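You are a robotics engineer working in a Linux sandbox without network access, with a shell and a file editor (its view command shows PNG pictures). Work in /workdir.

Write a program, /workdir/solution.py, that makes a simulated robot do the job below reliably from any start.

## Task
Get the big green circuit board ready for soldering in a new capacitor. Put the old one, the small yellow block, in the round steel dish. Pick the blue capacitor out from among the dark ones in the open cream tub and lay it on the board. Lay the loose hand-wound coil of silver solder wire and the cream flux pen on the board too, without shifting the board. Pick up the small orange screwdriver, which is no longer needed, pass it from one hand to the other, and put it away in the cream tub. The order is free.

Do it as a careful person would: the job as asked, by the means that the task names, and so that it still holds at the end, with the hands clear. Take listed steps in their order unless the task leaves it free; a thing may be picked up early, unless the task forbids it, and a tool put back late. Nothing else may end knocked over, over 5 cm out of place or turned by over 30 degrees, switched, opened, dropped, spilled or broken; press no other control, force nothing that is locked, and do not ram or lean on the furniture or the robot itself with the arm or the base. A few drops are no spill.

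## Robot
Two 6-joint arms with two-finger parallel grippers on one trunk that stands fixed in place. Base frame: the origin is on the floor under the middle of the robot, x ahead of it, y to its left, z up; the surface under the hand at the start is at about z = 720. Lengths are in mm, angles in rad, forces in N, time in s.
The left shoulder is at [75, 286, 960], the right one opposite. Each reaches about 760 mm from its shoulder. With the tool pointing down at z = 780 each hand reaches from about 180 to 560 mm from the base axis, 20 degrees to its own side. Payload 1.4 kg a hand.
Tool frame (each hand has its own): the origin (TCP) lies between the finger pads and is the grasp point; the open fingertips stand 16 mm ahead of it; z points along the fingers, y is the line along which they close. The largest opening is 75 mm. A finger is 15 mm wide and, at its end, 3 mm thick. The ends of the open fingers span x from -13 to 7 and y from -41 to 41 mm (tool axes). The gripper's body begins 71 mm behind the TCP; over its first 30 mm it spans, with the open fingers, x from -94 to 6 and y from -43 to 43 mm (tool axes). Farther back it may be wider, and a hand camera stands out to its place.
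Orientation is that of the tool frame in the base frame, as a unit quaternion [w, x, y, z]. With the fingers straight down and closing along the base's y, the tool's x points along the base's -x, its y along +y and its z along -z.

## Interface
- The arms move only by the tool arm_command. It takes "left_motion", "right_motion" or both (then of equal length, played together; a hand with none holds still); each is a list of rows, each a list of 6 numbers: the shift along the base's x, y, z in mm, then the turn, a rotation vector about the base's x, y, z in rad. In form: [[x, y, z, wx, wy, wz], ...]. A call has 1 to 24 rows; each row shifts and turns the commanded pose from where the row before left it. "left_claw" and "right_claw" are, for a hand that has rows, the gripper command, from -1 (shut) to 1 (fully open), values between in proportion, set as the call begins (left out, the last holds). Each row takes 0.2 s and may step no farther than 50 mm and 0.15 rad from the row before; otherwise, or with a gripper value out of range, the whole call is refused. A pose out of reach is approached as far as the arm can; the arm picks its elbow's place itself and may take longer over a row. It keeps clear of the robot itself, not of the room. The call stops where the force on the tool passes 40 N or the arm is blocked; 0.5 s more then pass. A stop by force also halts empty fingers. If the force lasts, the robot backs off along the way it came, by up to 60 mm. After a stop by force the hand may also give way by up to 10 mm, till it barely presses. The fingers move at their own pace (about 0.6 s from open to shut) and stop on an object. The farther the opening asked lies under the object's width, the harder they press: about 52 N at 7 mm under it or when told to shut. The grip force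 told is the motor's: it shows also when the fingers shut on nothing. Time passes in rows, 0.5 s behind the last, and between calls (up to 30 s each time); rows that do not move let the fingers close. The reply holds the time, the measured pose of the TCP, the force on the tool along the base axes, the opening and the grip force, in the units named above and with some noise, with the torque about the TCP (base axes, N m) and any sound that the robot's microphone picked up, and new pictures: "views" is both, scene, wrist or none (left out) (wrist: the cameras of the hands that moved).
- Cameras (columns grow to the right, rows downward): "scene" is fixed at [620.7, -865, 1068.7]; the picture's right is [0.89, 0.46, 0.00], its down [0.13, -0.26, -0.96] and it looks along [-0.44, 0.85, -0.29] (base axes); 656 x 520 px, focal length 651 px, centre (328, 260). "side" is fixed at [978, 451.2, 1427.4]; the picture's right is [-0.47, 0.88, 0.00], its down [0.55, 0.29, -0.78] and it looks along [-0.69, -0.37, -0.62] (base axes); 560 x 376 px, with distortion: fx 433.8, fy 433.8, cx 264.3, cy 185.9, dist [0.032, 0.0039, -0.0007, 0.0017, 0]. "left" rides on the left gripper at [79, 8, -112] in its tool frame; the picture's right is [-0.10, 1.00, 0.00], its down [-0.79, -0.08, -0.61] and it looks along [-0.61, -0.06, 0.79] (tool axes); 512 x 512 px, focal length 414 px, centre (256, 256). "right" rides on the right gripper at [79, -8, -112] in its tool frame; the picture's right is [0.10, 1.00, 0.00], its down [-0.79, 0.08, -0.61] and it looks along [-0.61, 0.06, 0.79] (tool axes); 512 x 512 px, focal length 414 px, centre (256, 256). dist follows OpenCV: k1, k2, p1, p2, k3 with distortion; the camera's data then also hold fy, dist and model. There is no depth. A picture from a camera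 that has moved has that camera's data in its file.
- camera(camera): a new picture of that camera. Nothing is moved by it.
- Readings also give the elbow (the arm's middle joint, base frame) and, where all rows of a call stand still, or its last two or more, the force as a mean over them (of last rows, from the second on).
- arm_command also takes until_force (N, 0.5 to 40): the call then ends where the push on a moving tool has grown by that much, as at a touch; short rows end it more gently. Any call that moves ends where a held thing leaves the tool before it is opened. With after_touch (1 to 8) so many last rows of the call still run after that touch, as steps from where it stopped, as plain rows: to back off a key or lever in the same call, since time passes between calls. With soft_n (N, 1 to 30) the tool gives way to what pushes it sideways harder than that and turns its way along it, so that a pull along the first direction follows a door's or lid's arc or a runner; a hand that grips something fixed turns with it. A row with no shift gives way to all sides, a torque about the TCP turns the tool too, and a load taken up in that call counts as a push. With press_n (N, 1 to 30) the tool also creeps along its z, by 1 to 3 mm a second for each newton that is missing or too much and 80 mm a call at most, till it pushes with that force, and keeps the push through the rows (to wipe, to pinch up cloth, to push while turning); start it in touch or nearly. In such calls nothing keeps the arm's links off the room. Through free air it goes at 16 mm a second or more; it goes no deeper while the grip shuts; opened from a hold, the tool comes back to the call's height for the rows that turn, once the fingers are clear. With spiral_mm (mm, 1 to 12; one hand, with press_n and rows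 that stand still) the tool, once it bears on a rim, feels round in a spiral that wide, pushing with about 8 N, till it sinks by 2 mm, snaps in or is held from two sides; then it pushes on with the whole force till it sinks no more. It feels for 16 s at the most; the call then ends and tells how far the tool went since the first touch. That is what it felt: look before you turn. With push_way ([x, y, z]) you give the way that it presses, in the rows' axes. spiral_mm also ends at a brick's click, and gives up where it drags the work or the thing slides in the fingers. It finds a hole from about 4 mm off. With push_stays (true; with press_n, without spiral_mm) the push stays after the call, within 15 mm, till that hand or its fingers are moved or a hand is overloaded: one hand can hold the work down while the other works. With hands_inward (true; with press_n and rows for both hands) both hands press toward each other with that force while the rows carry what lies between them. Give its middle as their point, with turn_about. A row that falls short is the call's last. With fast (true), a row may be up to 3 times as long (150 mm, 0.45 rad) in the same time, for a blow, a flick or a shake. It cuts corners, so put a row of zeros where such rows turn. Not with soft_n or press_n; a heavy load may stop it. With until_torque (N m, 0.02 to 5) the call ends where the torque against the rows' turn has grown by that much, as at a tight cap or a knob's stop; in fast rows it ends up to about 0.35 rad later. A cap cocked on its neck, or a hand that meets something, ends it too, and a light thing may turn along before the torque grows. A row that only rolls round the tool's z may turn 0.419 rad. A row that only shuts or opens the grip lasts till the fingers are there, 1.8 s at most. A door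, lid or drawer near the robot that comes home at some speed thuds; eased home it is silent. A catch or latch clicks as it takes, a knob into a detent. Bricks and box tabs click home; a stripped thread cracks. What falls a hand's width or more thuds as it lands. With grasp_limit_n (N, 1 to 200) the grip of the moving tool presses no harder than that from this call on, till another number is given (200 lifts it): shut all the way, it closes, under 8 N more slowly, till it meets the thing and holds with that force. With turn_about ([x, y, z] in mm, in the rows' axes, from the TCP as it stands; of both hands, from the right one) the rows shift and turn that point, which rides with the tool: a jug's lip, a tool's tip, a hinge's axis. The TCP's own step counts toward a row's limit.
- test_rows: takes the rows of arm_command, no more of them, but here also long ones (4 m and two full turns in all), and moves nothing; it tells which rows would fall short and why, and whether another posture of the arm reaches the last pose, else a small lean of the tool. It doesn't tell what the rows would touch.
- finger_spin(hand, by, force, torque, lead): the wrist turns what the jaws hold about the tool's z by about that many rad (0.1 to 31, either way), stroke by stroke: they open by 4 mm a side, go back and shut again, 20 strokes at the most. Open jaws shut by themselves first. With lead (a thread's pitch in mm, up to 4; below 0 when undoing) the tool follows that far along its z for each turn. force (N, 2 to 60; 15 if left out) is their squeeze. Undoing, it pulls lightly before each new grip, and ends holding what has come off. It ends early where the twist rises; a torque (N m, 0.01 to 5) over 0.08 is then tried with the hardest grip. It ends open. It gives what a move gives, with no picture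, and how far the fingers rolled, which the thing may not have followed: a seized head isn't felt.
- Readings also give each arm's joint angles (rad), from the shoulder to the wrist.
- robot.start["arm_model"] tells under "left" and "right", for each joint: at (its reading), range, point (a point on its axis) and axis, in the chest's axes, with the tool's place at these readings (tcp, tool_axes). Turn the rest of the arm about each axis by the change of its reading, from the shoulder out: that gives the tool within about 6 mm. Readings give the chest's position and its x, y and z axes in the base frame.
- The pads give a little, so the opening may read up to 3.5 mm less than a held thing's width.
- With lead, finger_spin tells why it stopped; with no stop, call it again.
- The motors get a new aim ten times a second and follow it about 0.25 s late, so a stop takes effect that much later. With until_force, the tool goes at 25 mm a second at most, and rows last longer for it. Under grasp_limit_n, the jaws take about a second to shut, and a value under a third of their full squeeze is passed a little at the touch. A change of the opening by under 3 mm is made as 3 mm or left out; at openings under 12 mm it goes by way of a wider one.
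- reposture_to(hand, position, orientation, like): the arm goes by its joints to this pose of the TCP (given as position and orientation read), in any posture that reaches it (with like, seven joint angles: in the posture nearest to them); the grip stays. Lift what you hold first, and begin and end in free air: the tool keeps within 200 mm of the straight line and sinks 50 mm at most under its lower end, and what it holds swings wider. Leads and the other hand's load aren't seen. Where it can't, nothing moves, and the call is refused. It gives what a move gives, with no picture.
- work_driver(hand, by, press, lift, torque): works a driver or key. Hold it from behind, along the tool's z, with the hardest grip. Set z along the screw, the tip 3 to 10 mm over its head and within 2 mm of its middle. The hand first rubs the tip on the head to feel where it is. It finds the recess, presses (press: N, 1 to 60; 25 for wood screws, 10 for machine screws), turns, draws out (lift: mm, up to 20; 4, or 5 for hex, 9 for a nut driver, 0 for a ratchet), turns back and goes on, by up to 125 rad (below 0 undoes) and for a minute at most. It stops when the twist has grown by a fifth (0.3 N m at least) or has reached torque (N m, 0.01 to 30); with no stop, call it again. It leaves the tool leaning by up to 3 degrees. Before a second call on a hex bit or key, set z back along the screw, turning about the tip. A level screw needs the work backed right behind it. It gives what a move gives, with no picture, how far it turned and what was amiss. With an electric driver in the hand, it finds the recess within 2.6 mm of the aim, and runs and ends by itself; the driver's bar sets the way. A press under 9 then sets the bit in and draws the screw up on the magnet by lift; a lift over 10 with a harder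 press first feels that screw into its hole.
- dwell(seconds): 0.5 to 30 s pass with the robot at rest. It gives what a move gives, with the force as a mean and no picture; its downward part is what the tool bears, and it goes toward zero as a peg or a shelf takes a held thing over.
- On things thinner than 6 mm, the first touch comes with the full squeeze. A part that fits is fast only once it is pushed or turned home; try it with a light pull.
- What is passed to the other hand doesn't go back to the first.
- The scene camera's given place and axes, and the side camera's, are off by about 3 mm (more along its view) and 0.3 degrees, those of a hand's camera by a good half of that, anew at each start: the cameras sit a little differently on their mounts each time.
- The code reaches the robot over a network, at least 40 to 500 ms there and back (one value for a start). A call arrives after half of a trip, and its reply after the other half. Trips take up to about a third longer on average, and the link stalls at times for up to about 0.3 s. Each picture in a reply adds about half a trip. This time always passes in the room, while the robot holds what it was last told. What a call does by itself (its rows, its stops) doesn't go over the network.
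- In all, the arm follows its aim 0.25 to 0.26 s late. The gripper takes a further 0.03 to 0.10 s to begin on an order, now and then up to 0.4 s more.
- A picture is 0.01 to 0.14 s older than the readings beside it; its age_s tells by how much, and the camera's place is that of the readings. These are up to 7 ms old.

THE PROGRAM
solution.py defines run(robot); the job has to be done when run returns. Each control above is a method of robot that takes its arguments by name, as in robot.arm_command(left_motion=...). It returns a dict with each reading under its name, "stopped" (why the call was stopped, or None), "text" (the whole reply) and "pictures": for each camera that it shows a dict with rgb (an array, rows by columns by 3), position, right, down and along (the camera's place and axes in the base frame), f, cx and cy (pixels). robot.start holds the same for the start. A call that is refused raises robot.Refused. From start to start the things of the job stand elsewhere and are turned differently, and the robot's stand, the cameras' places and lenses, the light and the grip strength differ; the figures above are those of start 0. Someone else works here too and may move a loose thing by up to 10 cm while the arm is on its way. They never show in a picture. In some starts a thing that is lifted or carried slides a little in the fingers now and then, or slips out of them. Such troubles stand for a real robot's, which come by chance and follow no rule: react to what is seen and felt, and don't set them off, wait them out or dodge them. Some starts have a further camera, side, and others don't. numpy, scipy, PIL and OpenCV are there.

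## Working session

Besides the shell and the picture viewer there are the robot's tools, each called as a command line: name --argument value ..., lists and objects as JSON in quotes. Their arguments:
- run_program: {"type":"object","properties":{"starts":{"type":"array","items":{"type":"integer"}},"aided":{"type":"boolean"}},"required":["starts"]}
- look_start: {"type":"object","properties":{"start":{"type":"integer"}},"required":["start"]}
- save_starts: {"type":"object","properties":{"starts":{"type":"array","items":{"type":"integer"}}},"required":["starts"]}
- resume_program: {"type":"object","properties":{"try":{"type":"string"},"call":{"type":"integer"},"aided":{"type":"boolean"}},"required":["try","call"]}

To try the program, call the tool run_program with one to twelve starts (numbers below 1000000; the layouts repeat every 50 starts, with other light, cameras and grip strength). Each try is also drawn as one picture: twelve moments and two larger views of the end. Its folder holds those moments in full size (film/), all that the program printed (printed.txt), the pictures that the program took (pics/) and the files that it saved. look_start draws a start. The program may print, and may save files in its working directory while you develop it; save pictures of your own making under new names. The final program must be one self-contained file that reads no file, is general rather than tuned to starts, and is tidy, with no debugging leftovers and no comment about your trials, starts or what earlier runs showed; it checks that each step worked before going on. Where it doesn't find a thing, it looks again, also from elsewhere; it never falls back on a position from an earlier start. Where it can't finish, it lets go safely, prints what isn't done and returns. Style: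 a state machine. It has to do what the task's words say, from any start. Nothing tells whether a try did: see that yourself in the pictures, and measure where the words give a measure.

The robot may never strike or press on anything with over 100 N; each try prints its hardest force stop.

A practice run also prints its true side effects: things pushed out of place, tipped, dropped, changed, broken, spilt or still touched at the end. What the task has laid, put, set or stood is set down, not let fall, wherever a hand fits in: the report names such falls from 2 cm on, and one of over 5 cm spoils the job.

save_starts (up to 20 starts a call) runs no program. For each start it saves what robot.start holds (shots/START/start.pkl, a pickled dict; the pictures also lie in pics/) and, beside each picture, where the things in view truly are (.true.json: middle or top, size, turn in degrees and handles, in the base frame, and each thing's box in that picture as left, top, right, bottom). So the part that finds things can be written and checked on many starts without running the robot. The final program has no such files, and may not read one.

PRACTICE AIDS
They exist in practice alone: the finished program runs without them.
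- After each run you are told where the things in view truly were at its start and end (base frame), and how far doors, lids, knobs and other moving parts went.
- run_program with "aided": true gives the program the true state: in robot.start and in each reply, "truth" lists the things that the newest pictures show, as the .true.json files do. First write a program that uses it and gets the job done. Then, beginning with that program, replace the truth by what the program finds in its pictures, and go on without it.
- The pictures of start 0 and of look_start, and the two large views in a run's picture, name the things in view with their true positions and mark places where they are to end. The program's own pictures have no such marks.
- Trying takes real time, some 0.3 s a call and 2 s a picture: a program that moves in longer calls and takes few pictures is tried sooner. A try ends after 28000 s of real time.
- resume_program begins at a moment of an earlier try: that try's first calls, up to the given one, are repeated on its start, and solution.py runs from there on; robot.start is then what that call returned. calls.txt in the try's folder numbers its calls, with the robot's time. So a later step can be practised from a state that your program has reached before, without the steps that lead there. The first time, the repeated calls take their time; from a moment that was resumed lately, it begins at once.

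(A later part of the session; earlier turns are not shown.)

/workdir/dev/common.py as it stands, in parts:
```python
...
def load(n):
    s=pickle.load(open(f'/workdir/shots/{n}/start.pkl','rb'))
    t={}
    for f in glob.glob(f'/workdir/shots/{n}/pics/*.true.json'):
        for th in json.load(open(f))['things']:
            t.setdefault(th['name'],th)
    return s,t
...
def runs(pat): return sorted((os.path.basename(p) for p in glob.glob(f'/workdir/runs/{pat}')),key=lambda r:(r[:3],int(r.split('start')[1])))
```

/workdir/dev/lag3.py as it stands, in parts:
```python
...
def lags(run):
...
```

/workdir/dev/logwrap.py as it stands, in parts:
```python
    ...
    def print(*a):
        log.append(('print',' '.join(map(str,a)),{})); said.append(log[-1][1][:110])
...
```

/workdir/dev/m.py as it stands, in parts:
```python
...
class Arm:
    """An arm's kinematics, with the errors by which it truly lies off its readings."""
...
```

```bash
cd /workdir; cat src/30_body.py src/35_bench.py
```

```text
# --------------------------------------------------------------------------
# Moving the robot, in true poses
# --------------------------------------------------------------------------

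class Setback(Exception):
    """A step has not worked; the message says what was seen or felt."""


def way(start, end):
    """The shift and the turn from one pose to another."""
    return np.r_[end.p - start.p, turn_vector(end.R @ start.R.T)]


def moved(pose, step):
    return Pose(pose.p + step[:3], turn(step[3:]) @ pose.R)


class Body:
    """Commands the arms and keeps their latest readings."""

    MAX_ROWS = 24
    ROW_TURN = 0.13

    def __init__(self, robot):
        self.robot = robot
        self.reply = robot.start
        self.arms = {hand: Arm(hand, robot.start) for hand in HANDS}
        self.command = {hand: self.arms[hand].reading(self.reply)[1] for hand in HANDS}
        self.fixed_cameras = [camera for camera in robot.start["pictures"] if camera not in HANDS]
        self.camera_errors = {}

    def pose(self, hand):
        joints, read = self.arms[hand].reading(self.reply)
        return self.arms[hand].correction(joints) @ read

    def opening(self, hand):
        return self.reply[f"{hand}_gripper_width"]

    def view_of(self, camera, picture):
        view = View(picture, self.arms.get(camera), self.reply)
        if camera in self.fixed_cameras:
            view.play = self.camera_errors.setdefault(camera, view.play)
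            view.update()
        for hand in HANDS:
            if hand != camera:
                view.hide(self.pose(hand), self.opening(hand))
        return view

    def look(self, *cameras):
        return [self.view_of(camera, self.robot.camera(camera=camera)["pictures"][camera])
                for camera in cameras]

    def rows_for(self, steps, stride):
        steps = np.reshape(steps, (-1, 2, 3))
        return int(np.max(np.linalg.norm(steps, axis=2) / [stride, self.ROW_TURN])) + 1

    def follow(self, paths, stride, **options):
        """Lead the commanded poses through waypoints.  Tells whether nothing stopped them."""
        rows = []
        for poses in zip(*paths.values()):
            steps = np.array([way(self.command[hand], pose) for hand, pose in zip(paths, poses)])
            count = self.rows_for(steps, stride)
            rows += [steps / count] * count
            self.command.update(zip(paths, poses))
        for part in np.array_split(rows, -(-len(rows) // self.MAX_ROWS)):
            motions = {f"{hand}_motion": part[:, k].tolist() for k, hand in enumerate(paths)}
            self.reply = self.robot.arm_command(**motions, **options)
            if self.reply["stopped"]:
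                self.command.update({hand: self.arms[hand].reading(self.reply)[1] for hand in paths})
                return False
        return True

    def swing(self, goals, stride=32.0):
        """Take hands to poses by turning their joints evenly, at evenly changing height."""
        ends = {hand: np.array([self.arms[hand].reading(self.reply)[0],
                                self.arms[hand].solve([goal])[0][0]])
                for hand, goal in goals.items()}
        count = 3 + int(max(np.abs(end - start).max() for start, end in ends.values()) / 0.16)
        shares = np.linspace(0, 1, count + 1)[1:]
        shares -= 0.07 * np.sin(2 * np.pi * shares)
        blend = np.column_stack([1 - shares, shares])
        paths = {}
        for hand, joints in ends.items():
            places, axes = self.arms[hand].chain(blend @ joints)[:2]
            places[:, 2] = blend @ self.arms[hand].chain(joints)[0][:, 2]
            paths[hand] = list(map(Pose, places, axes))
        return self.follow(paths, stride)

    def steer(self, hand, goal, stride=15.0, **options):
        """Move a hand in a straight line by what it lacks of a pose."""
        command = moved(self.command[hand], way(self.pose(hand), goal))
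        return self.follow({hand: [command]}, stride, **options)

    def set_opening(self, hand, opening, **options):
        claw = float(np.clip(2 * opening / FULL_OPENING - 1, -1, 1))
        self.follow({hand: [self.command[hand]] * 2}, 1.0, **{f"{hand}_claw": claw}, **options)


# --------------------------------------------------------------------------
# The bench: where things are and how much room they leave
# --------------------------------------------------------------------------

def box_gap(points, half):
    """Signed distances from a box that is centred on the origin."""
    beyond = np.abs(points) - half
    return np.linalg.norm(np.maximum(beyond, 0), axis=-1) + np.minimum(beyond.max(axis=-1), 0)


class Wall(NamedTuple):
    """The wall of a vessel, in the frame of its rim: a square with round corners."""
    straight: float
    rim_radius: float
    floor_radius: float
    depth: float
    thickness: float

    def beyond(self, points):
        radius = np.interp(points[..., 2], (-self.depth, 0), (self.floor_radius, self.rim_radius))
        return box_gap(points[..., :2], self.straight) - radius

    def gap(self, points):
        return np.hypot(self.beyond(points), np.maximum(points[..., 2], 0)) - self.thickness / 2

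    def mouth(self):
        return loop(0, self.rim_radius - self.thickness, self.straight)

    def hull(self):
        return np.vstack([loop(0, self.rim_radius + self.thickness, self.straight),
                          loop(-self.depth, self.floor_radius + self.thickness, self.straight)])


WALLS = {TUB: Wall(57, 29, 18.5, 66.5, 5), DISH: Wall(0, 43, 37, 34, 3)}
SOLDER_JOINTS = 3.0     # how far they stand out from the board's face
WORK_AREA = (130, 720, -680, 680)
BOARD_HALF = BOARD.points.max(axis=0)[:2]
PLINTH_MIDDLE, PLINTH_HALF = np.array([60, 0, 823]), np.array([100, 435, 27])
TUB_FLOOR = Patch(-80, 81, -80, 81, -56, 2.0)


class Bench:
    def __init__(self):
        self.poses = {}
        self.level = TABLE_Z
        self.clutter = None

    def inset(self, goal, points):
        """How far points lie inside the outline of the board or of a vessel."""
        local = self.poses[goal].local(points) * [1, 1, 0]
        return -(WALLS[goal].beyond(local) if goal in WALLS else box_gap(local[..., :2], BOARD_HALF))

    def floor(self, goal):
        """The frame of the face on which the board or a vessel bears things."""
        pose = self.poses[goal]
        return Pose(pose.place((-WALLS[goal].depth if goal in WALLS else SOLDER_JOINTS) * UP), pose.R)

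    def support(self, point):
        """The board or vessel under a point, if any."""
        return next((goal for goal in GOALS if goal in self.poses and self.inset(goal, point) > 0),
                    None)

    def ground(self, points):
        """The height of the face under each point."""
        heights = np.full(points.shape[:-1], self.level)
        for goal in self.poses.keys() & GOALS:
            floor = self.floor(goal)
            plane = points[..., 2] - floor.local(points)[..., 2] / floor.R[2, 2]
            heights = np.where(self.inset(goal, points) > 0, plane, heights)
        return heights

    def room(self, points, without=()):
        """The distance from each point to the nearest thing, the table aside."""
        gaps = [box_gap(points - PLINTH_MIDDLE, PLINTH_HALF) - 10]
        for shape in self.poses.keys() - without:
            local = self.poses[shape].local(points)
            if shape in WALLS:
                gaps.append(WALLS[shape].gap(local))
            elif shape is BOARD:
                gaps.append(box_gap(local + 25 * UP, np.r_[BOARD_HALF, 25]))
            else:
                gaps.append(box_gap(local, np.maximum(shape.points.max(axis=0), shape.height)))
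        return np.min(gaps, axis=0)

    def map_clutter(self, views):
        """Note where the tub's floor is covered, from 0 (bare) to 1."""
        tub, grid = self.poses[TUB], TUB_FLOOR.points()
        points = tub.place(grid)
        seen = np.full(grid.shape[:2], 0.05)
        covered = 0.3 * seen
        for view in views:
            eye = tub.local(view.pose.p)
            at_rim = grid + (eye - grid) * TUB_FLOOR.z / (TUB_FLOOR.z - eye[2])
            visible = view.shows(points) & (WALLS[TUB].beyond(at_rim) < -6)
            if visible.mean() > 0.3:
                shade = ndimage.grey_opening(view.sample(view.rgb[..., 1], points), 5)
                dark = ramp(shade / (1 + np.percentile(shade[visible], 70)), 0.75, 0.5)
                weight = visible * view.focal[0] / np.linalg.norm(eye)
                seen += weight
                covered += weight * np.maximum(dark, view.sample(view.colour("blue"), points))
        self.clutter = ndimage.gaussian_filter((covered / seen) ** 2, 2.5)

    def clutter_under(self, points):
        cells = (self.poses[TUB].local(points)[..., :2] - TUB_FLOOR.x0) / TUB_FLOOR.step
        return ndimage.map_coordinates(self.clutter, np.moveaxis(cells, -1, 0), order=1,
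                                       mode="nearest")

    def resting(self, shape, pose):
        """The pose with the tilt of the board or the dish, if the thing lies there."""
        support = None if shape in GOALS else self.support(pose.p)
        if support is None:
            return pose
        face = self.poses[support]
        return Pose(pose.p, face.R @ turn((pose.yaw - face.yaw) * UP))

    def screened(self, views, shape, support):
        """The views as far as the vessels' walls let them show a thing on that support."""
        views = [copy.copy(view) for view in views]
        for view, vessel in itertools.product(views, WALLS.keys() & self.poses.keys() - {shape}):
            wall, pose = WALLS[vessel], self.poses[vessel]
            if vessel is support:
                view.free = view.free & view.cover(pose.place(wall.mouth()), 0)
            elif support not in WALLS:
                view.free = view.free & ~view.cover(pose.place(wall.hull()), 2)
        return views

    def sight(self, shape, views, guess, motions):
        support = None if shape in GOALS else self.support(guess.p)
        return fit(shape, self.screened(views, shape, support), self.resting(shape, guess), motions)

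    def confirm(self, shape, views):
        """Tells whether the pictures show a thing about where it is believed, and notes where."""
        sighting = self.sight(shape, views, self.poses[shape], freedom(6, 1, 0, 0.15))
        seen = sighting.agreement > 0.45 and sighting.amount > 0.25
        if seen:
            self.poses[shape] = sighting.pose
        return seen

    def candidates(self, shape, views):
        if shape in GOALS:
            yield from guesses(shape, views, WORK_AREA, lambda _: self.level)
            return
        yield from guesses(shape, self.screened(views, shape, None), WORK_AREA, self.ground)
        for vessel, heap in ((DISH, 0), (TUB, 0), (TUB, 20)):
            if vessel in self.poses:
                x, y, z = self.floor(vessel).p
                area = np.repeat([x, y], 2) + vessel.radius * np.array([-1, 1, -1, 1])
                yield from guesses(shape, self.screened(views, shape, vessel), area,
                                   lambda _: z + heap, count=1)

    def search(self, shape, views):
        """Tells whether the pictures show a thing anywhere, and notes where."""
        found = []
        for guess, score in self.candidates(shape, views):
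            rise = 15 if shape not in GOALS and self.support(guess.p) is TUB else 4
            motions = freedom(20, rise, 0.1 * (shape in (BOARD, DISH)), 0.5)
            sighting = self.sight(shape, views, guess, motions)
            if sighting.agreement > 0.45 and sighting.amount > 0.8:
                found.append((score * sighting.agreement, sighting.pose, motions))
        if found:
            _, pose, motions = max(found, key=lambda entry: entry[0])
            self.poses[shape] = self.sight(shape, views, pose, motions).pose
        return bool(found)
```

```bash
cd /workdir; cat src/40_plan.py
```

```text
# --------------------------------------------------------------------------
# Planning: how to take a thing, where to pass it over and where to lay it
# --------------------------------------------------------------------------

PITCHES = np.array([-20, -10, 0, 10, 20, 25, 30, 35, 40]) * DEG
SLIMMEST_PITCH = 20 * DEG
GRASP_PLAY = 24.0       # how much wider than a thing the fingers open to take it
RELEASE_PLAY = 7.0      # and, in the tub, to let go of it
RELEASE_GAP = 2.0       # left under a thing, so that the hand does not press on its support
CROSSING = 110 * DEG    # between the hands when they pass a thing over


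@dataclass(eq=False)
class Errand:
    thing: Shape
    goal: Shape
    station: float = 0.0    # its place on the board, to the left of the middle
    pass_over: bool = False
    taker: str = None       # the hand that it has been passed to
    setbacks: int = 0
    done: bool = False


class Contact(NamedTuple):
    """A hand at a thing, to take it or to let it go."""
    cost: float
    hand: str
    hold: Hold
    thing: Pose
    tool: Pose

    @property
    def grip(self):
        """The tool's pose in the thing's frame."""
        return self.thing.inverse() @ self.tool


def other(hand):
    return HANDS[1 - HANDS.index(hand)]


def cheapest(options, count=1):
    return sorted((option for option in options if option[0] < np.inf),
                  key=lambda option: option[0])[:count]


def crowding(gap, wanted):
    """The cost of a gap that is narrower than wanted."""
    return np.where(gap > 0, 4 * ramp(gap, wanted, 0) ** 2, np.inf)


def grip_at(hold, pitch, depth):
    """The tool in a thing's frame, with the thing's middle `depth` short of the fingertips."""
    axes = hand_axes(hold.heading, pitch)
    return Pose([hold.along, 0, 0] - axes @ [-0.35 * depth, 0, FINGERTIP - depth], axes)


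def lowest_point(tool, opening):
    tips = tool.place(box_corners((-FINGER_FRONT, FINGER_FRONT),
                                  (-opening / 2 - 3, opening / 2 + 3), (FINGERTIP,)))
    return tips[tips[:, 2].argmin()]


class Planner:
    def __init__(self, arms, bench):
        self.arms = arms
        self.bench = bench

    def strain(self, hand, tools):
        """The cost of poses for an arm: little, unless a joint is near its end."""
        arm = self.arms[hand]
        joints, reached = arm.solve(tools)
        margin = np.minimum(joints - arm.limits[0], arm.limits[1] - joints)
        return np.where(reached, np.sum(ramp(margin, 0.4, 0) ** 2, axis=1), np.inf)

    def rate(self, contacts, play, without, room=14):
        """Contacts of one hand, cheapest first, with the cost of reach and room added."""
        if not contacts:
            return []
        shapes = {hold: hand_points(hold.width + play) for hold in {c.hold for c in contacts}}
        points = np.array([c.tool.place(shapes[c.hold]) for c in contacts])
        costs = crowding(self.bench.room(points, without).min(axis=1), room)
        for tools in ([c.tool for c in contacts], [c.tool.at_height(TRAVEL_Z) for c in contacts]):
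            costs += self.strain(contacts[0].hand, tools) / 2
        return cheapest([c._replace(cost=c.cost + cost) for c, cost in zip(contacts, costs)], None)

    def grasps(self, thing, hand):
        pose = self.bench.poses[thing]
        tips = pose.p[2] - thing.height + (3 if thing in BLOCKS else 0)
        leans = (0, -8 * DEG, 8 * DEG) if thing in RODS else (0,)
        contacts = []
        for hold, pitch, lean in itertools.product(thing.holds, PITCHES, leans):
            frame = pose.rolled(lean)
            heights = [lowest_point(frame @ grip_at(hold, pitch, depth), hold.width + GRASP_PLAY)[2]
                       for depth in (30, -10)]
            tool = frame @ grip_at(hold, pitch, np.interp(tips, heights, (30, -10)))
            cost = ((pitch - SLIMMEST_PITCH) / 0.4) ** 2 + (lean / 0.1) ** 2 + hold.width / 40
            contacts.append(Contact(cost, hand, hold, frame, tool))
        return self.rate(contacts, GRASP_PLAY, {thing} | {self.bench.support(pose.p)} & {BOARD})

    def rests_on_board(self, errand):
        board = self.bench.poses[BOARD]
        wanted = errand.station * np.sign(board.R[1, 1])
        uphill = np.arctan2(board.R[2, 1], board.R[2, 0])
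        yaws = uphill + np.arange(0, 360, 15) * DEG
        for yaw, x, y in itertools.product(yaws, range(-45, 46, 15), range(-135, 136, 15)):
            rest = flat_pose(x, y, errand.thing.height, yaw)
            edge = -box_gap(rest.place(errand.thing.points)[:, :2], BOARD_HALF).max()
            cost = (x / 40) ** 2 + ((y - wanted) / 50) ** 2 + crowding(edge, 20)
            if errand.thing in RODS:
                cost += 20 * np.sin(yaw - uphill) ** 2 + 1 - np.cos(yaw - uphill)
            yield cost, yaw, rest

    def rests_in_vessel(self, errand):
        wall, floor = WALLS[errand.goal], self.bench.floor(errand.goal)
        span = np.arange(-wall.straight - 9, wall.straight + 10, 3)
        places = box_corners(span, span, (errand.thing.height,))
        axis = np.outer(np.linspace(-1, 1, 14), [errand.thing.radius, 0, 0])
        for yaw in np.arange(0, 360, 5 if errand.goal is TUB else 15) * DEG:
            axes = turn(yaw * UP)
            points = places[:, None] + errand.thing.points @ axes.T - wall.depth * UP
            gaps = -wall.beyond(points).max(axis=1) - wall.thickness / 2
            if errand.goal is TUB:
                clutter = self.bench.clutter_under(floor.place(places[:, None] + axis @ axes.T))
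                costs = crowding(gaps + 1, 8) / 2 + 20 * clutter.mean(axis=1)
            else:
                costs = crowding(gaps, 20)
            yield from ((cost, yaw, Pose(place, axes)) for cost, place in zip(costs, places))

    def rests(self, errand):
        """Poses in which the thing would be where it belongs: a few for each turn, with costs."""
        floor, points = self.bench.floor(errand.goal), errand.thing.points
        options = (self.rests_on_board if errand.goal is BOARD else self.rests_in_vessel)(errand)
        rests = []
        for _, group in itertools.groupby(options, key=lambda option: option[1]):
            group = [(cost, floor @ rest) for cost, _, rest in group if cost < np.inf]
            if group:
                gaps = self.bench.room(np.array([rest.place(points) for _, rest in group]),
                                       {errand.thing, errand.goal}).min(axis=1)
                rests += cheapest([(cost + crowding(gap, 20), rest)
                                   for (cost, rest), gap in zip(group, gaps)],
                                  6 if errand.goal is TUB else 40)
        return cheapest(rests, 200 if errand.thing in RODS else 400)

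    def set_downs(self, errand, rests, held):
        """The ways to lay a held thing down, cheapest first."""
        leans = np.array([0, -10, 10, -20, 20, -30, 30] if errand.thing in RODS else [0]) * DEG
        contacts = []
        for lean in leans:
            roll = flat_pose(0, 0, 0).rolled(lean)
            grip = roll @ held.grip
            tips = lowest_point(grip, held.hold.width + RELEASE_PLAY)[2] + errand.thing.height
            fall = RELEASE_GAP - min(tips, 0)
            extra = (lean / 0.5) ** 2 + (fall / (10 if errand.goal is TUB else 3)) ** 2
            for cost, rest in rests:
                rest = rest.shifted(fall * UP)
                contacts.append(Contact(cost + extra, held.hand, held.hold, rest @ roll, rest @ grip))
        if errand.goal is not TUB:
            return self.rate(contacts, GRASP_PLAY, {errand.thing, BOARD})
        tips = box_corners((-14, 7), (-16, 16), (8,))
        clutter = self.bench.clutter_under(np.array([c.tool.place(tips) for c in contacts]))
        contacts = [c._replace(cost=c.cost + 6 * covered.max())
                    for c, covered in zip(contacts, clutter)]
        return self.rate(contacts, RELEASE_PLAY, {errand.thing, BOARD}, room=7)

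    def best_with_set_down(self, errand, rests, contacts):
        """Of ways to take a thing, the one that costs least together with laying it down."""
        best = []
        for contact in cheapest(contacts, None):
            if not rests or best and contact.cost + rests[0][0] > best[0].cost - 0.8:
                break
            best = cheapest(best + [contact._replace(cost=contact.cost + set_down.cost)
                                    for set_down in self.set_downs(errand, rests, contact)[:1]])
        return best

    def grasp(self, errand):
        hands = [errand.taker] if errand.taker else HANDS
        grasps = [grasp for hand in hands for grasp in self.grasps(errand.thing, hand)]
        rests = self.rests(errand)
        if errand.pass_over and not errand.taker:
            firsts = {(grasp.hand, grasp.hold): grasp for grasp in reversed(grasps)}.values()
            best = cheapest(grasp._replace(cost=grasp.cost + taking.cost)
                            for grasp in firsts for taking in self.taking(errand, rests, grasp))
        else:
            best = self.best_with_set_down(errand, rests, grasps)
        if not best:
            raise Setback("no hand can take it and bring it to its place")
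        return best[0]

    def set_down(self, errand, held):
        options = self.set_downs(errand, self.rests(errand), held)
        if not options:
            raise Setback("its place is out of reach")
        return options[0]

    def taking(self, errand, rests, given):
        """How the other hand had best take a rod over, as a list of one or none."""
        return self.best_with_set_down(errand, rests, [
            Contact(((pitch - SLIMMEST_PITCH) / 0.25) ** 2, other(given.hand), hold,
                    flat_pose(0, 0, 0), grip_at(hold, pitch, 10))
            for hold in errand.thing.holds for pitch in np.array([10, 20, 30]) * DEG
            if hold.along != given.hold.along and hold.heading == given.hold.heading])

    def meeting(self, errand, held):
        """The giver's pose and the taker's contact for passing a rod over."""
        takings = self.taking(errand, self.rests(errand), held)
        if not takings:
            raise Setback("the other hand cannot bring it to its place")
        taking = takings[0]
        side = (1 if held.hand == "right" else -1) * np.cos(held.hold.heading)
        sites = [flat_pose(x, y, TRAVEL_Z + 14, held.hold.heading + yaw * DEG).rolled(side * lean * DEG)
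                 for x, y, yaw, lean in itertools.product(range(340, 461, 30), range(-240, 241, 40),
                                                          (-15, 0, 15), (45, 55, 65))]
        turned = [site.rolled(-side * CROSSING) for site in sites]
        costs = (self.strain(held.hand, [site @ held.grip for site in sites])
                 + self.strain(taking.hand, [site @ taking.grip for site in turned])
                 + [np.sum(((site.p[:2] - (400, 0)) / 200) ** 2) + site.R[1, 0] ** 2
                    + (abs(site.R[2, 1]) - np.sin(CROSSING / 2)) ** 2 for site in sites])
        best = np.argmin(costs)
        if costs[best] == np.inf:
            raise Setback("the hands cannot meet")
        return (sites[best] @ held.grip,
                taking._replace(thing=turned[best], tool=turned[best] @ taking.grip))
```

```bash
cd /workdir; cat src/50_job.py; cat dev/logwrap.py
```

```text
# --------------------------------------------------------------------------
# The job, as a state machine
# --------------------------------------------------------------------------

def hand_pose(x, y, z, heading, pitch):
    return Pose(np.array([x, y, z], float), hand_axes(heading * DEG, pitch * DEG))


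# Stops from which the hand cameras see the whole bench, with the wrists turned many ways.
SURVEY = [dict(left=hand_pose(*left), right=hand_pose(*right)) for left, right in (
    ((330, 130, 950, -80, 0), (250, -420, 960, -20, 0)),
    ((430, 60, 930, -30, 12), (300, -480, 960, 65, 0)),
    ((260, 250, 960, 0, 0), (430, -400, 930, 10, 5)),
    ((290, 220, 960, 75, 0), (270, -260, 960, -85, 0)),
    ((450, 330, 930, 10, 5), (470, -170, 930, 10, 10)),
    ((480, 400, 880, -30, 20), (400, -20, 930, 55, 18)),
    ((380, 450, 930, -70, 0), (330, -170, 950, 80, 0)))]
PARKED = dict(left=hand_pose(260, 500, 940, 0, 0), right=hand_pose(260, -500, 940, 0, 0))

HOVER = 45.0            # from how high the hand looks at a thing
GUARD_FORCE = 22.0
MAX_SETBACKS = 6


class State(enum.Enum):
    SURVEY = enum.auto()
    CHOOSE = enum.auto()
    FIND = enum.auto()
    AIM = enum.auto()
    GRASP = enum.auto()
    PASS_OVER = enum.auto()
    CARRY = enum.auto()
    SET_DOWN = enum.auto()
    CHECK = enum.auto()
    RECOVER = enum.auto()
    REVIEW = enum.auto()
    FINISH = enum.auto()
    DONE = enum.auto()


class Job:
    """Each state is the method of its name and returns the next state."""

    def __init__(self, robot):
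        self.body = Body(robot)
        self.bench = Bench()
        self.planner = Planner(self.body.arms, self.bench)
        self.errands = [Errand(OLD_CAPACITOR, DISH), Errand(COIL, BOARD, station=90),
                        Errand(NEW_CAPACITOR, BOARD, station=15), Errand(PEN, BOARD, station=-90),
                        Errand(SCREWDRIVER, TUB, pass_over=True)]
        self.errand = None
        self.plan = None    # the contact that is to be made next
        self.held = None    # the contact by which a hand holds the thing

    def run(self):
        state = State.SURVEY
        while state is not State.DONE:
            try:
                state = getattr(self, state.name.lower())()
            except Setback as setback:
                print(f"{self.errand.thing.name}: {setback}")
                state = State.RECOVER

    # Motions

    def steer(self, hand, goal, gently=True):
        """One move toward a pose.  Returns the shift that is still lacking."""
        options = dict(stride=5.0, until_force=GUARD_FORCE) if gently else dict(stride=12.0)
        free = self.body.steer(hand, goal, **options)
        self.check_hold()
        if not free:
            raise Setback(self.body.reply["stopped"])
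        return goal.p - self.body.pose(hand).p

    def settle(self, hand, goal):
        """Go to a pose in free air, making up for what the soft arm trails."""
        for _ in range(3):
            lacking = np.linalg.norm(self.steer(hand, goal))
            if lacking < 3:
                return
        if lacking > 8:
            raise Setback("the hand is held back on its way")

    def feel(self, hand, goal):
        """Go on to a pose in short steps, till a touch.  Returns the way that is left."""
        line = goal.p - self.body.pose(hand).p
        length, ahead = np.linalg.norm(line), unit(line)
        for left in [step for step in (54, 38, 23, 11, 5) if step < length - 8] + [0]:
            short = self.steer(hand, goal.shifted(-left * ahead)) @ ahead
            if short > 4:
                break
        return left + short

    def rise(self, hand, z=TRAVEL_Z):
        """Go straight up, in short steps while among things."""
        start = self.body.pose(hand)
        for step in (12, 12, 16, 24, 32, 60, 60):
            height = self.body.pose(hand).p[2]
            if height < z - 6:
                self.steer(hand, start.at_height(min(height + step, z)), gently=False)

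    def travel(self, goals):
        for hand in goals:
            self.rise(hand)
        goals = {hand: goal for hand, goal in goals.items()
                 if self.body.rows_for(way(self.body.pose(hand), goal), 20) > 1}
        free = not goals or self.body.swing(goals)
        self.check_hold()
        if not free:
            raise Setback(self.body.reply["stopped"])

    def reach(self, hand, goal):
        """Take one hand to a pose, with the other out of its way."""
        self.travel({other(hand): PARKED[other(hand)]})
        self.travel({hand: goal})

    def close_on(self, contact):
        """Shut the fingers.  Tells whether they stopped on something of the right width."""
        self.body.set_opening(contact.hand, 0)
        return abs(self.body.opening(contact.hand) - contact.hold.width) < 4 + contact.hold.width / 10

    def check_hold(self):
        if self.held and self.body.opening(self.held.hand) < 4:
            self.bench.poses[self.errand.thing] = (self.body.pose(self.held.hand)
                                                   @ self.held.grip.inverse())
            self.held = None
            raise Setback("it has slipped from the fingers")

    # Looking

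    def views_from(self, hand):
        return self.body.look(hand, *self.body.fixed_cameras)

    def views_of_bench(self):
        views = []
        for stop in SURVEY:
            self.travel(stop)
            views += self.body.look(*HANDS)
        return views

    def views_of_place(self, point):
        """Pictures from three sides of a place, by the hand that is nearer to it."""
        hand = "left" if point[1] > 0 else "right"
        arm, views = self.body.arms[hand], []
        self.rise(hand)
        self.body.set_opening(hand, FULL_OPENING)
        for side in (-50, 0, 50):
            heading = arm.bearing(point) + side * DEG
            options = [Pose(flat_pose(*point[:2], 880, heading).place([-back, 0, 0]),
                            hand_axes(heading, pitch * DEG))
                       for back, pitch in ((-15, 0), (10, 10), (40, 20), (75, 30))]
            reached = arm.solve(options)[1]
            if reached.any():
                self.reach(hand, options[reached.argmax()])
                views += self.body.look(hand)
        return views + self.body.look(*self.body.fixed_cameras)

    def in_place(self, errand):
        return self.bench.support(self.bench.poses[errand.thing].p) is errand.goal

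    # States

    def survey(self):
        body, bench = self.body, self.bench
        views = [body.view_of(*item) for item in body.robot.start["pictures"].items()]
        views += self.views_of_bench()
        calibrate(list(body.arms.values()), views)
        for shape in GOALS + tuple(errand.thing for errand in self.errands):
            bench.search(shape, views)
        bench.level = np.median([pose.p[2] - shape.height for shape, pose in bench.poses.items()
                                 if shape in (TUB, BOARD, OLD_CAPACITOR) + RODS] or [TABLE_Z])
        bench.map_clutter(views)
        return State.CHOOSE

    def choose(self):
        self.errand = next((errand for errand in self.errands
                            if not errand.done and errand.setbacks < MAX_SETBACKS), None)
        if self.errand is None:
            return State.REVIEW
        known = {self.errand.thing, self.errand.goal} <= self.bench.poses.keys()
        return State.AIM if known and not self.errand.setbacks else State.FIND

    def find(self):
        thing, bench = self.errand.thing, self.bench
        if thing in bench.poses and bench.search(thing, self.views_of_place(bench.poses[thing].p)):
            return State.AIM
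        self.travel(PARKED)
        views = self.body.look(*self.body.fixed_cameras) + self.views_of_bench()
        for shape in (self.errand.goal, thing):
            if not bench.search(shape, views):
                raise Setback(f"the {shape.name} is not in sight")
        return State.AIM

    def aim(self):
        thing = self.errand.thing
        self.plan = plan = self.planner.grasp(self.errand)
        self.reach(plan.hand, plan.tool.at_height(TRAVEL_Z))
        self.body.set_opening(plan.hand, plan.hold.width + GRASP_PLAY)
        self.settle(plan.hand, plan.tool.shifted(HOVER * UP))
        expected = self.bench.poses[thing]
        if not self.bench.confirm(thing, self.views_from(plan.hand)[:1]):
            raise Setback("it is no longer where it was")
        change = self.bench.poses[thing] @ expected.inverse()
        self.plan = plan._replace(thing=change @ plan.thing, tool=change @ plan.tool)
        return State.GRASP

    def grasp(self):
        plan = self.plan
        press = 0 if self.errand.thing in BLOCKS else 3
        if self.feel(plan.hand, plan.tool.shifted(-press * UP)) > press + 6:
            raise Setback("the fingers met something above it")
        if not self.close_on(plan):
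            raise Setback("the fingers did not close on it")
        reached = self.body.pose(plan.hand)
        grip = Pose(plan.thing.local(reached.p), plan.grip.R)
        grip = grip.shifted(-grip.R[:, 1] * (grip.R[:, 1] @ grip.p))
        self.held = plan._replace(thing=reached @ grip.inverse(), tool=reached)
        self.rise(plan.hand)
        return self.onward()

    def onward(self):
        return State.PASS_OVER if self.errand.pass_over and not self.errand.taker else State.CARRY

    def pass_over(self):
        body, giver = self.body, self.held.hand
        offer, taking = self.planner.meeting(self.errand, self.held)
        self.reach(giver, offer)
        self.settle(giver, offer)
        body.set_opening(taking.hand, 40)
        back = -taking.tool.R[:, 2]
        self.travel({taking.hand: taking.tool.shifted(90 * back)})
        self.settle(taking.hand, taking.tool.shifted(40 * back))
        body.look(*HANDS, *body.fixed_cameras)
        self.feel(taking.hand, taking.tool)
        if not self.close_on(taking):
            body.set_opening(taking.hand, 40)
            body.steer(taking.hand, taking.tool.shifted(90 * back))
            raise Setback("the other hand did not close on it")
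        self.held, self.errand.taker = taking, taking.hand
        body.set_opening(giver, 40)
        self.steer(giver, offer.shifted(-90 * offer.R[:, 2]), gently=False)
        return State.CARRY

    def carry(self):
        self.plan = plan = self.planner.set_down(self.errand, self.held)
        self.reach(plan.hand, plan.tool.at_height(TRAVEL_Z))
        self.views_from(plan.hand)
        return State.SET_DOWN

    def set_down(self):
        plan, body = self.plan, self.body
        self.settle(plan.hand, plan.tool.at_height(TRAVEL_Z - 24))
        if self.feel(plan.hand, plan.tool) > 15:
            raise Setback("the hand met something above its place")
        self.bench.poses[self.errand.thing] = plan.thing
        self.held = None
        play = RELEASE_PLAY if self.errand.goal is TUB else GRASP_PLAY
        body.set_opening(plan.hand, body.opening(plan.hand) + RELEASE_PLAY)
        body.set_opening(plan.hand, plan.hold.width + play)
        self.rise(plan.hand, plan.tool.p[2] + HOVER)
        return State.CHECK

    def check(self):
        views = self.views_from(self.plan.hand)
        self.bench.confirm(self.errand.thing, views[:1])
        self.rise(self.plan.hand)
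        self.errand.done = True
        return State.CHOOSE

    def recover(self):
        self.errand.setbacks += 1
        if self.held and self.errand.setbacks < MAX_SETBACKS:
            return self.onward()
        if self.plan:
            self.body.set_opening(self.plan.hand, self.plan.hold.width + GRASP_PLAY)
        self.held = self.errand.taker = None
        return State.CHOOSE

    def review(self):
        for goal in GOALS:
            views = self.views_of_place(self.bench.poses[goal].p)
            for errand in self.errands:
                if errand.goal is goal and not self.bench.confirm(errand.thing, views):
                    print("unconfirmed", errand.thing.name)
        return State.FINISH

    def finish(self):
        self.travel(PARKED)
        for errand in self.errands:
            if not errand.done:
                print(f"Not done: the {errand.thing.name} is not at the {errand.goal.name}.")
        return State.DONE


def run(robot):
    Job(robot).run()


_run = run
def run(robot):
    import pickle, builtins, traceback
    log=[('start',{},robot.start)]
    class W:
        start=robot.start; Refused=robot.Refused
        def __getattr__(s,name):
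            def f(**k):
                r=getattr(robot,name)(**k); log.append((name,k,r)); return r
            return f
    global print, fit
    said=[]
    def print(*a):
        log.append(('print',' '.join(map(str,a)),{})); said.append(log[-1][1][:110])
    def plain(c): return c and dict(hand=c.hand,hold=tuple(c.hold),thing=tuple(c.thing),tool=tuple(c.tool),cost=c.cost)
    def wrap(name):
        f=getattr(Job,name); f=getattr(f,'inner',f)
        def g(self):
            log.append(('state',dict(name=name,thing=self.errand and self.errand.thing.name,plan=plain(self.plan),held=plain(self.held),
                poses={s.name:tuple(p) for s,p in self.bench.poses.items()},level=self.bench.level,errors={h:a.errors.copy() for h,a in self.body.arms.items()},cams={c:e.copy() for c,e in self.body.camera_errors.items()}),{}))
            return f(self)
        g.inner=f; setattr(Job,name,g)
    for st in State:
        if st is not State.DONE: wrap(st.name.lower())
    _fit=getattr(fit,'inner',fit)
    def fit(shape,views,guess,*a,**k):
        s=_fit(shape,views,guess,*a,**k); log.append(('fit',dict(thing=shape.name,n=len(views),guess=tuple(guess),pose=tuple(s.pose),agreement=s.agreement,amount=s.amount),{})); return s
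    fit.inner=_fit
    try: _run(W())
    finally:
        def small(r):
            r=dict(r)
            if 'pictures' in r: r['pictures']={c:dict(p,rgb=cv2.imencode('.png',np.ascontiguousarray(p['rgb']))[1]) for c,p in r['pictures'].items()}
            return r
        pickle.dump([(n,k,small(r)) for n,k,r in log],open('log.pkl','wb'))
        builtins.print(said[:8])
```

```bash
cd /workdir; ls runs | tr '\n' ' '; ls shots | tr '\n' ' '; cd dev; cat common.py tr.py why.py pics.py lag3.py t_plan.py watch.py t_see.py; du -sh ../runs; df -h /workdir | tail -1
```

```text
003_start0 004_start3 004_start6 005_start0 006_start0 007_start0 007_start1 007_start11 007_start13 007_start14 007_start19 007_start2 007_start4 007_start5 007_start8 008_start1 009_start1 009_start6 010_start0 010_start2 010_start3 010_start4 010_start5 010_start7 010_start8 010_start9 0 1 10 11 12 13 14 15 16 17 18 19 2 20 21 22 23 24 25 26 27 28 29 3 30 31 32 33 34 35 4 5 6 7 8 9 import pickle, json, glob, os, numpy as np, cv2
def load(n):
    s=pickle.load(open(f'/workdir/shots/{n}/start.pkl','rb'))
    t={}
    for f in glob.glob(f'/workdir/shots/{n}/pics/*.true.json'):
        for th in json.load(open(f))['things']:
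            t.setdefault(th['name'],th)
    return s,t
def sheet(ims,cols,path,labels=None):
    h=max(i.shape[0] for i in ims); w=max(i.shape[1] for i in ims)
    rows=(len(ims)+cols-1)//cols
    S=np.zeros((rows*h,cols*w,3),np.uint8)
    for k,i in enumerate(ims):
        if i.ndim==2: i=np.dstack([i]*3)
        i=np.ascontiguousarray(i.astype(np.uint8))
        if labels is not None: 
            i=i.copy(); cv2.putText(i,str(labels[k]),(4,16),0,0.55,(255,255,0),1)
        S[k//cols*h:k//cols*h+i.shape[0],k%cols*w:k%cols*w+i.shape[1]]=i
    cv2.imwrite(path,S[...,::-1])
np.set_printoptions(precision=1,suppress=True,linewidth=190)
def loadlog(run):
    L=pickle.load(open(f'/workdir/runs/{run}/log.pkl','rb'))
    for n,k,r in L:
        for p in r.get('pictures',{}).values():
            if p['rgb'].ndim<3: p['rgb']=cv2.imdecode(p['rgb'],1)
    return L
def surveyed(run,count=None):
    """calibrated views of a run (cached)"""
    import m
    L=loadlog(run); b=m.Body(type('R',(),{'start':L[0][2]})); path=f'/workdir/dev/cache/{run}.pkl'
    def views():
        V=[]
        for i,(n,k,r) in enumerate(L):
            if 'left_position' in r: b.reply=r
            for c,p in r.get('pictures',{}).items():
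                V.append(b.view_of(c,p)); V[-1].name=c; V[-1].index=i; V[-1].truth={t['name']:t for t in r.get('truth',[])}
        return V
    if not os.path.exists(path):
        V=views()[:18]; m.calibrate(list(b.arms.values()),V)
        pickle.dump(({h:a.errors for h,a in b.arms.items()},[v.play for v in V]),open(path,'wb'))
    E,P=pickle.load(open(path,'rb'))
    for h in E: b.arms[h].errors=E[h]
    V=views()
    for v,p in zip(V,P): v.play=p; v.update()
    return b,V[:count],load(int(run.split('start')[1])%50)[1]
def runs(pat): return sorted((os.path.basename(p) for p in glob.glob(f'/workdir/runs/{pat}')),key=lambda r:(r[:3],int(r.split('start')[1])))
from common import *; from m import *; from t_see import N,OFF
import sys
NM={s.name:s for s in N}
def tpose(sh,r):
    for T in r.get('truth',[]):
        if T['name']==N[sh]:
            P=flat_pose(*T['centre'],T['yaw']*DEG); return Pose(P.place(OFF.get(sh,(0,0,0))),P.R),T['tilt']
    return None,None
if __name__=='__main__':
  L=loadlog(sys.argv[1]); a=int(sys.argv[2]) if len(sys.argv)>2 else 0; b=int(sys.argv[3]) if len(sys.argv)>3 else 10**6
  brief=len(sys.argv)<3
  call=0; sh=None; A={h:Arm(h,L[0][2]) for h in HANDS}; line=''
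  f=lambda v,d=0:'('+' '.join('%.*f'%(d,x) for x in v)+')'
  for n,k,r in L[1:]:
    if n not in('state','print','fit'): call+=1
    if n=='state':
        sh=NM.get(k['thing'])
        for h in HANDS: A[h].errors=k['errors'][h]
    if not a<=call<=b: continue
    if n=='state':
        if brief: print(('\n' if k['name']=='choose' else '')+'%s@%d'%(k['name']+(':'+k['thing'][:4] if k['name'] in('aim','find') else ''),call),end=' ')
        else: print('==',k['name'],k['thing'],k['plan'] and f(k['plan']['tool'][0]))
    elif n=='print': print('!!',k,end=' ' if brief else '\n')
    elif brief: continue
    elif n=='fit': print('   fit',k['thing'],k['n'],f(k['pose'][0],1),'%.0f'%(Pose(*k['pose']).yaw/DEG),'%.2f %.2f'%(k['agreement'],k['amount']))
    elif n=='arm_command':
        for h in HANDS:
            if h+'_motion' in k:
                q,P=A[h].reading(r); P=A[h].correction(q)@P; T,tilt=tpose(sh,r) if sh else (None,None)
                print(call,h[0],len(k[h+'_motion']),f(np.sum(k[h+'_motion'],0)[:3]),'uf' if 'until_force' in k else '','->',f(P.p,1),'F',f(r[h+'_wrist_force']),'w%.1f'%r[h+'_gripper_width'],(r['stopped'] or '')[:70],'T'+f(T.p) if T else '')
    elif n=='camera':
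        T,tilt=tpose(sh,r) if sh else (None,None); print(call,'cam',k['camera'],'T'+f(T.p)+' %.0f t%d'%(T.yaw/DEG,tilt) if T else '')
    else: print(call,n)
# the calls before each setback whose text matches
from tr import *
import subprocess
for run in runs(sys.argv[1]):
    out=subprocess.run(['python','tr.py',run,'0'],capture_output=True,text=True).stdout.splitlines()
    out=[l for l in out if ' cam ' not in l and ' fit ' not in l]
    hits=[i for i,l in enumerate(out) if l.startswith('!!') and sys.argv[2] in l][:int(sys.argv[4]) if len(sys.argv)>4 else 1]
    for i in hits: print(run,[l for l in out[:i] if l.startswith('==')][-1]); print(*out[i-int(sys.argv[3]):i],sep='\n')
from common import *
import sys
ims=[];lab=[]
for a in sys.argv[2:]:
    run,cs=a.split(':'); C=[e for e in loadlog(run) if e[0] not in('state','print','fit')]
    for c in cs.split(','):
        (n,p),=next(e[2]['pictures'] for e in C[int(c):] if e[2].get('pictures')).items(); ims.append(p['rgb'][:512,:560]); lab.append(f'{run} {c} {n}')
sheet(ims,int(sys.argv[1]),'a.png',lab)
from tr import *
def lags(run):
    L=loadlog(run); A={h:Arm(h,L[0][2]) for h in HANDS}; cmd={h:A[h].reading(L[0][2])[1] for h in HANDS}; prev={}
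    for a in A.values(): a.limits[0,2]=0.2; a.limits+=[[-.06],[.06]]
    call=0
    for n,k,r in L:
        if n not in('state','print','fit','start'): call+=1
        if n!='arm_command': continue
        for h in HANDS:
            q,P=A[h].reading(r)
            if h+'_motion' in k:
                for row in k[h+'_motion']: cmd[h]=moved(cmd[h],np.array(row))
                (qc,qr),ok=A[h].solve([cmd[h],P]); pc,pr=prev.get(h,(qc,qr)); prev[h]=qc,qr
                yield call,h,len(k[h+'_motion']),r['time_s'],(qc-pc)/DEG,(qr-pr)/DEG,(qc-qr)/DEG,A[h].loads(q),k,r
if __name__=='__main__':
    f=lambda v:' '.join('%5.2f'%x for x in v[:4])
    for c,h,n,t,dc,dr,lag,*_ in lags(sys.argv[1]):
        if int(sys.argv[2])<=c<=int(sys.argv[3]): print(c,h[0],'%2d'%n,t,'cmd',f(dc),'| got',f(dr),'| lag',f(lag))
from common import *; from m import *; from t_see import N,truth
import time,sys
def true_bench(n):
    s,t=load(n); B=Bench()
    for sh in N: B.poses[sh]=truth(sh,t)
    P=B.poses[BOARD]; B.poses[BOARD]=Pose(P.p,P.R@turn([0.077,-0.036,0]))
    g=B.poses[TUB].place(TUB_FLOOR.points()); c=np.zeros(g.shape[:2]); t0=load(0)[1]; T0=truth(TUB,t0)
    for k,th in t0.items():
        if 'capacitor' in k and 'yellow' not in k:
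            c=np.maximum(c,box_gap(flat_pose(*th['centre'],th['yaw']*DEG).local(T0.place(TUB_FLOOR.points()))[...,:2],np.array(th['size'][:2])/2)<(th['foot_top_z'][1]-735)/4)
    B.clutter=ndimage.gaussian_filter(c,2.5)
    return {h:Arm(h,s) for h in HANDS},B
def ang(tool):
    return np.array(Rotation.from_matrix(tool.R@np.diag([-1,1,-1])).as_euler('ZXY',degrees=True)*[1,1,-1]).round()[[0,2,1]].astype(int)
if __name__=='__main__':
  for n in range(int(sys.argv[1]),int(sys.argv[2])):
    A,B=true_bench(n); P=Planner(A,B); out=[]; t0=time.time()
    for e in [e for e in [Errand(COIL,BOARD,90),Errand(NEW_CAPACITOR,BOARD,10),Errand(PEN,BOARD,-90),Errand(OLD_CAPACITOR,DISH),Errand(SCREWDRIVER,TUB,pass_over=True)] if len(sys.argv)<4 or e.thing.name[:3] in sys.argv[3]]:
        try:
            g=P.grasp(e); txt='%s%.1f%s'%(g.hand[0],g.cost,ang(g.tool))
            if e.pass_over:
                _,g=P.meeting(e,g); txt+=' %d'%g.hold.along
            d=P.set_down(e,g); B.poses[e.thing]=d.thing
            txt+='>%.1f%s'%(d.cost,B.floor(e.goal).local(d.thing.place([d.hold.along,0,0])).round().astype(int))
            if e.thing in RODS: txt+=str(ang(d.tool))
        except Setback as x: txt='FAIL '+str(x)
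        out.append(' '.join(txt.split()))
    print(n,' | '.join(out),'%.0fs'%(time.time()-t0))
# when do things other than the current one move?
from tr import *
def watch(run,lim=1.5):
    L=loadlog(run); call=0; last={}; st=None; out=[]
    for n,k,r in L:
        if n=='state': st=k
        if n not in('state','print','fit','start'): call+=1
        for T in r.get('truth',[]):
            if 'yaw' not in T: continue
            v=np.r_[T['centre'],T['yaw'],T['tilt']]; p=last.setdefault(T['name'],v); d=v-p; d[3]=(d[3]+180)%360-180
            cur=st and st['thing'] and N[NM[st['thing']]]==T['name']
            if np.abs(d).max()>lim or cur:
                if not cur: out.append('%d %s:%s %s %s'%(call,st['name'],(st['thing'] or '')[:4],T['name'][:22],d.astype(int).tolist()))
                last[T['name']]=v
    return out
if __name__=='__main__':
  for run in runs(sys.argv[1]): print(run,*watch(run)[:12],sep='\n  ')
from common import *; from m import *
import sys,time
N={OLD_CAPACITOR:'yellow film capacitor',NEW_CAPACITOR:'blue film capacitor',COIL:'hand coil of solder',PEN:'flux pen',SCREWDRIVER:'orange screwdriver',DISH:'steel dish',TUB:'open parts tub',BOARD:'green circuit board'}
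OFF={COIL:(-24,1,0),DISH:(0,0,18),TUB:(0,0,34.5),BOARD:(0,0,13.5)}
def truth(sh,t):
    T=t[N[sh]]; P=flat_pose(*T['centre'],T['yaw']*DEG); return Pose(P.place(OFF.get(sh,(0,0,0))),P.R)
def err(sh,P,T):
    s=sh.symmetry or 1e-6
    return np.r_[P.p-T.p,((P.yaw-T.yaw+s/2)%s-s/2)/DEG]
if __name__=='__main__':
  D=[surveyed(r) for r in runs('007*')]
  for sh in N:
    print(sh.name); t0=time.time()
    for b,V,t in D:
        z={NEW_CAPACITOR:743,COIL:724,DISH:724}.get(sh,720); T=truth(sh,t)
        G=guesses(sh,V,lambda g:z)
        S=[fit(sh,V,g,freedom(20,4,0.1 if sh in(BOARD,DISH) else 0.03,0.5)) for g in G]
        i=np.argmin([np.linalg.norm(s.pose.p-T.p) for s in S]); o=[(round(s.agreement,2),round(s.amount,1)) for k,s in enumerate(S) if np.linalg.norm(s.pose.p-T.p)>12]
        print('  ',i,err(sh,S[i].pose,T),'%.2f %.1f'%S[i][1:],'other %.2f %.1f'%max(o+[(0,0)]))
    print('  time',round((time.time()-t0)/10,1))
1.3G	../runs
/dev/vda        252G  2.8G   79G   4% /
```

View /workdir/start0/pics/000_side.png

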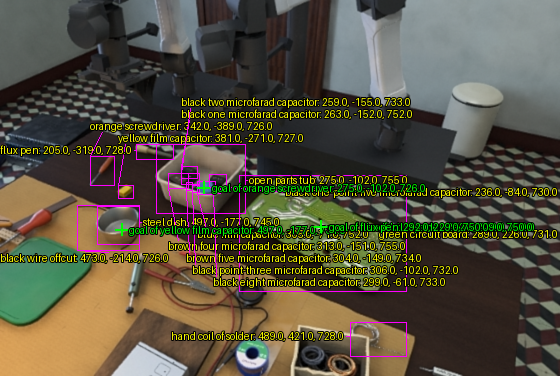

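```bash
cd /workdir/dev; cat > lag4.py <<'E'
from lag3 import *
D=[]
for run in runs('010*')+runs('009*'):
    bad={}
    for c,h,n,t,dc,dr,lag,load_,k,r in lags(run):
        if r['stopped'] or 'out of reach' in r['text']: bad[h]=1
        if bad.get(h): continue
        D.append((run,c,h,n,dc,dr,lag,load_,np.array(r[h+'_joint angles'])[Arm.MOVING],'until_force' in k,np.array(r[h+'_wrist_force']),np.array(r[h+'_wrist_torque']),np.sum(k[h+'_motion'],0)))
pickle.dump(D,open('cache/lag.pkl','wb'))
E
python lag4.py; cat > lag5.py <<'E'
from common import *
import matplotlib; matplotlib.use('Agg')
import matplotlib.pyplot as plt
D=pickle.load(open('cache/lag.pkl','rb'))
print(len(D))
E
python lag5.py; python lag3.py 010_start4 18 60
```

```text
19 l 10 26.8 cmd -3.12 -13.07  7.96 19.58 | got -3.35 -12.96  8.25 19.33 | lag -0.01 -0.63  0.10  0.19
19 r 10 26.8 cmd -7.15 -18.96 22.28 14.04 | got -6.91 -20.04 23.36 12.91 | lag -0.16 -0.22 -0.41  0.57
22 l 12 48.1 cmd -21.15 -8.17  7.13 -0.26 | got -20.85 -8.01  6.83  0.09 | lag -0.31 -0.78  0.39 -0.16
23 r  8 50.3 cmd -21.65  8.91 14.07 -31.77 | got -21.29  8.25 13.58 -31.07 | lag -0.52  0.43  0.08 -0.14
24 r  2 51.5 cmd  0.00 -0.00 -0.00  0.00 | got -0.03  0.05  0.05 -0.10 | lag -0.49  0.38  0.03 -0.03
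25 r 11 54.2 cmd -0.49  6.96  4.27 -10.73 | got -0.60  6.71  4.32 -10.75 | lag -0.38  0.63 -0.01 -0.01
29 r  2 55.5 cmd  0.00  0.00 -0.00 -0.00 | got  0.00  0.00  0.00  0.00 | lag -0.38  0.63 -0.01 -0.01
30 r  2 56.5 cmd  0.00 -1.69 -0.79  2.47 | got -0.02 -0.18  0.02  1.82 | lag -0.36 -0.88 -0.82  0.64
31 r  2 57.4 cmd  0.02 -1.42 -0.93  0.70 | got -0.06 -1.53 -1.43  1.48 | lag -0.27 -0.77 -0.31 -0.15
32 r  2 58.4 cmd  0.10 -2.28 -0.93  3.02 | got  0.05 -2.13 -1.12  2.91 | lag -0.23 -0.91 -0.13 -0.04
33 r  2 59.4 cmd  0.04 -2.43 -1.73  4.30 | got -0.02 -2.60 -1.45  4.06 | lag -0.17 -0.73 -0.40  0.20
34 r  2 60.7 cmd  0.00  0.00 -0.00  0.00 | got  0.01  0.01 -0.10  0.09 | lag -0.18 -0.75 -0.31  0.10
35 r 24 66.1 cmd -3.19  7.73 -19.87 18.44 | got -3.12  6.20 -19.56 18.14 | lag -0.25  0.78 -0.62  0.40
37 r 10 68.8 cmd  6.59  4.28 -6.67  2.39 | got  6.22  4.93 -7.70  3.36 | lag  0.12  0.12  0.41 -0.56
39 r 10 71.5 cmd  6.72 -3.72  5.82 -2.10 | got  6.99 -2.54  5.43 -2.12 | lag -0.15 -1.06  0.80 -0.54
43 r 15 75.7 cmd -59.09 -22.03 15.44  6.59 | got -58.84 -22.23 15.51  6.17 | lag -0.41 -0.86  0.73 -0.11
46 l 18 80.0 cmd 76.86  6.64 -10.59  3.95 | got 76.29  5.51 -9.67  3.54 | lag  0.26  0.34 -0.52  0.25
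46 r 18 80.0 cmd  9.57 -10.84  6.64  4.20 | got  9.30 -11.40  7.32  3.86 | lag -0.14 -0.30  0.05  0.23
49 l 18 84.4 cmd -4.57 20.46 -26.58 -5.87 | got -4.12 20.37 -26.75 -5.39 | lag -0.19  0.43 -0.35 -0.23
49 r 18 84.4 cmd  1.86  5.73 -5.66 -0.07 | got  1.84  5.22 -5.33  0.21 | lag -0.12  0.21 -0.29 -0.04
52 l 14 88.0 cmd -21.61 -42.42 48.69  5.71 | got -21.32 -41.34 48.03  5.08 | lag -0.49 -0.65  0.32  0.40
52 r 14 88.0 cmd 15.33 25.13 -25.65 -4.10 | got 15.22 24.96 -25.71 -4.23 | lag -0.01  0.38 -0.23  0.09
55 l 20 92.7 cmd -2.77 -1.04  0.94  0.10 | got -2.91 -1.30  0.88  0.42 | lag -0.35 -0.40  0.38  0.09
55 r 20 92.7 cmd 13.93 -42.19 40.75  6.06 | got 13.77 -41.72 40.35  5.78 | lag  0.15 -0.09  0.17  0.36
58 l 18 97.2 cmd -13.37 38.53 -41.51 -2.00 | got -13.57 37.50 -40.26 -2.31 | lag -0.15  0.63 -0.87  0.40
58 r 18 97.2 cmd 17.37 50.26 -53.47 -6.68 | got 17.59 49.62 -53.17 -6.10 | lag -0.07  0.55 -0.13 -0.21Traceback (most recent call last):
  File "/workdir/dev/lag5.py", line 2, in <module>
    import matplotlib; matplotlib.use('Agg')
    ^^^^^^^^^^^^^^^^^
ModuleNotFoundError: No module named 'matplotlib'
```

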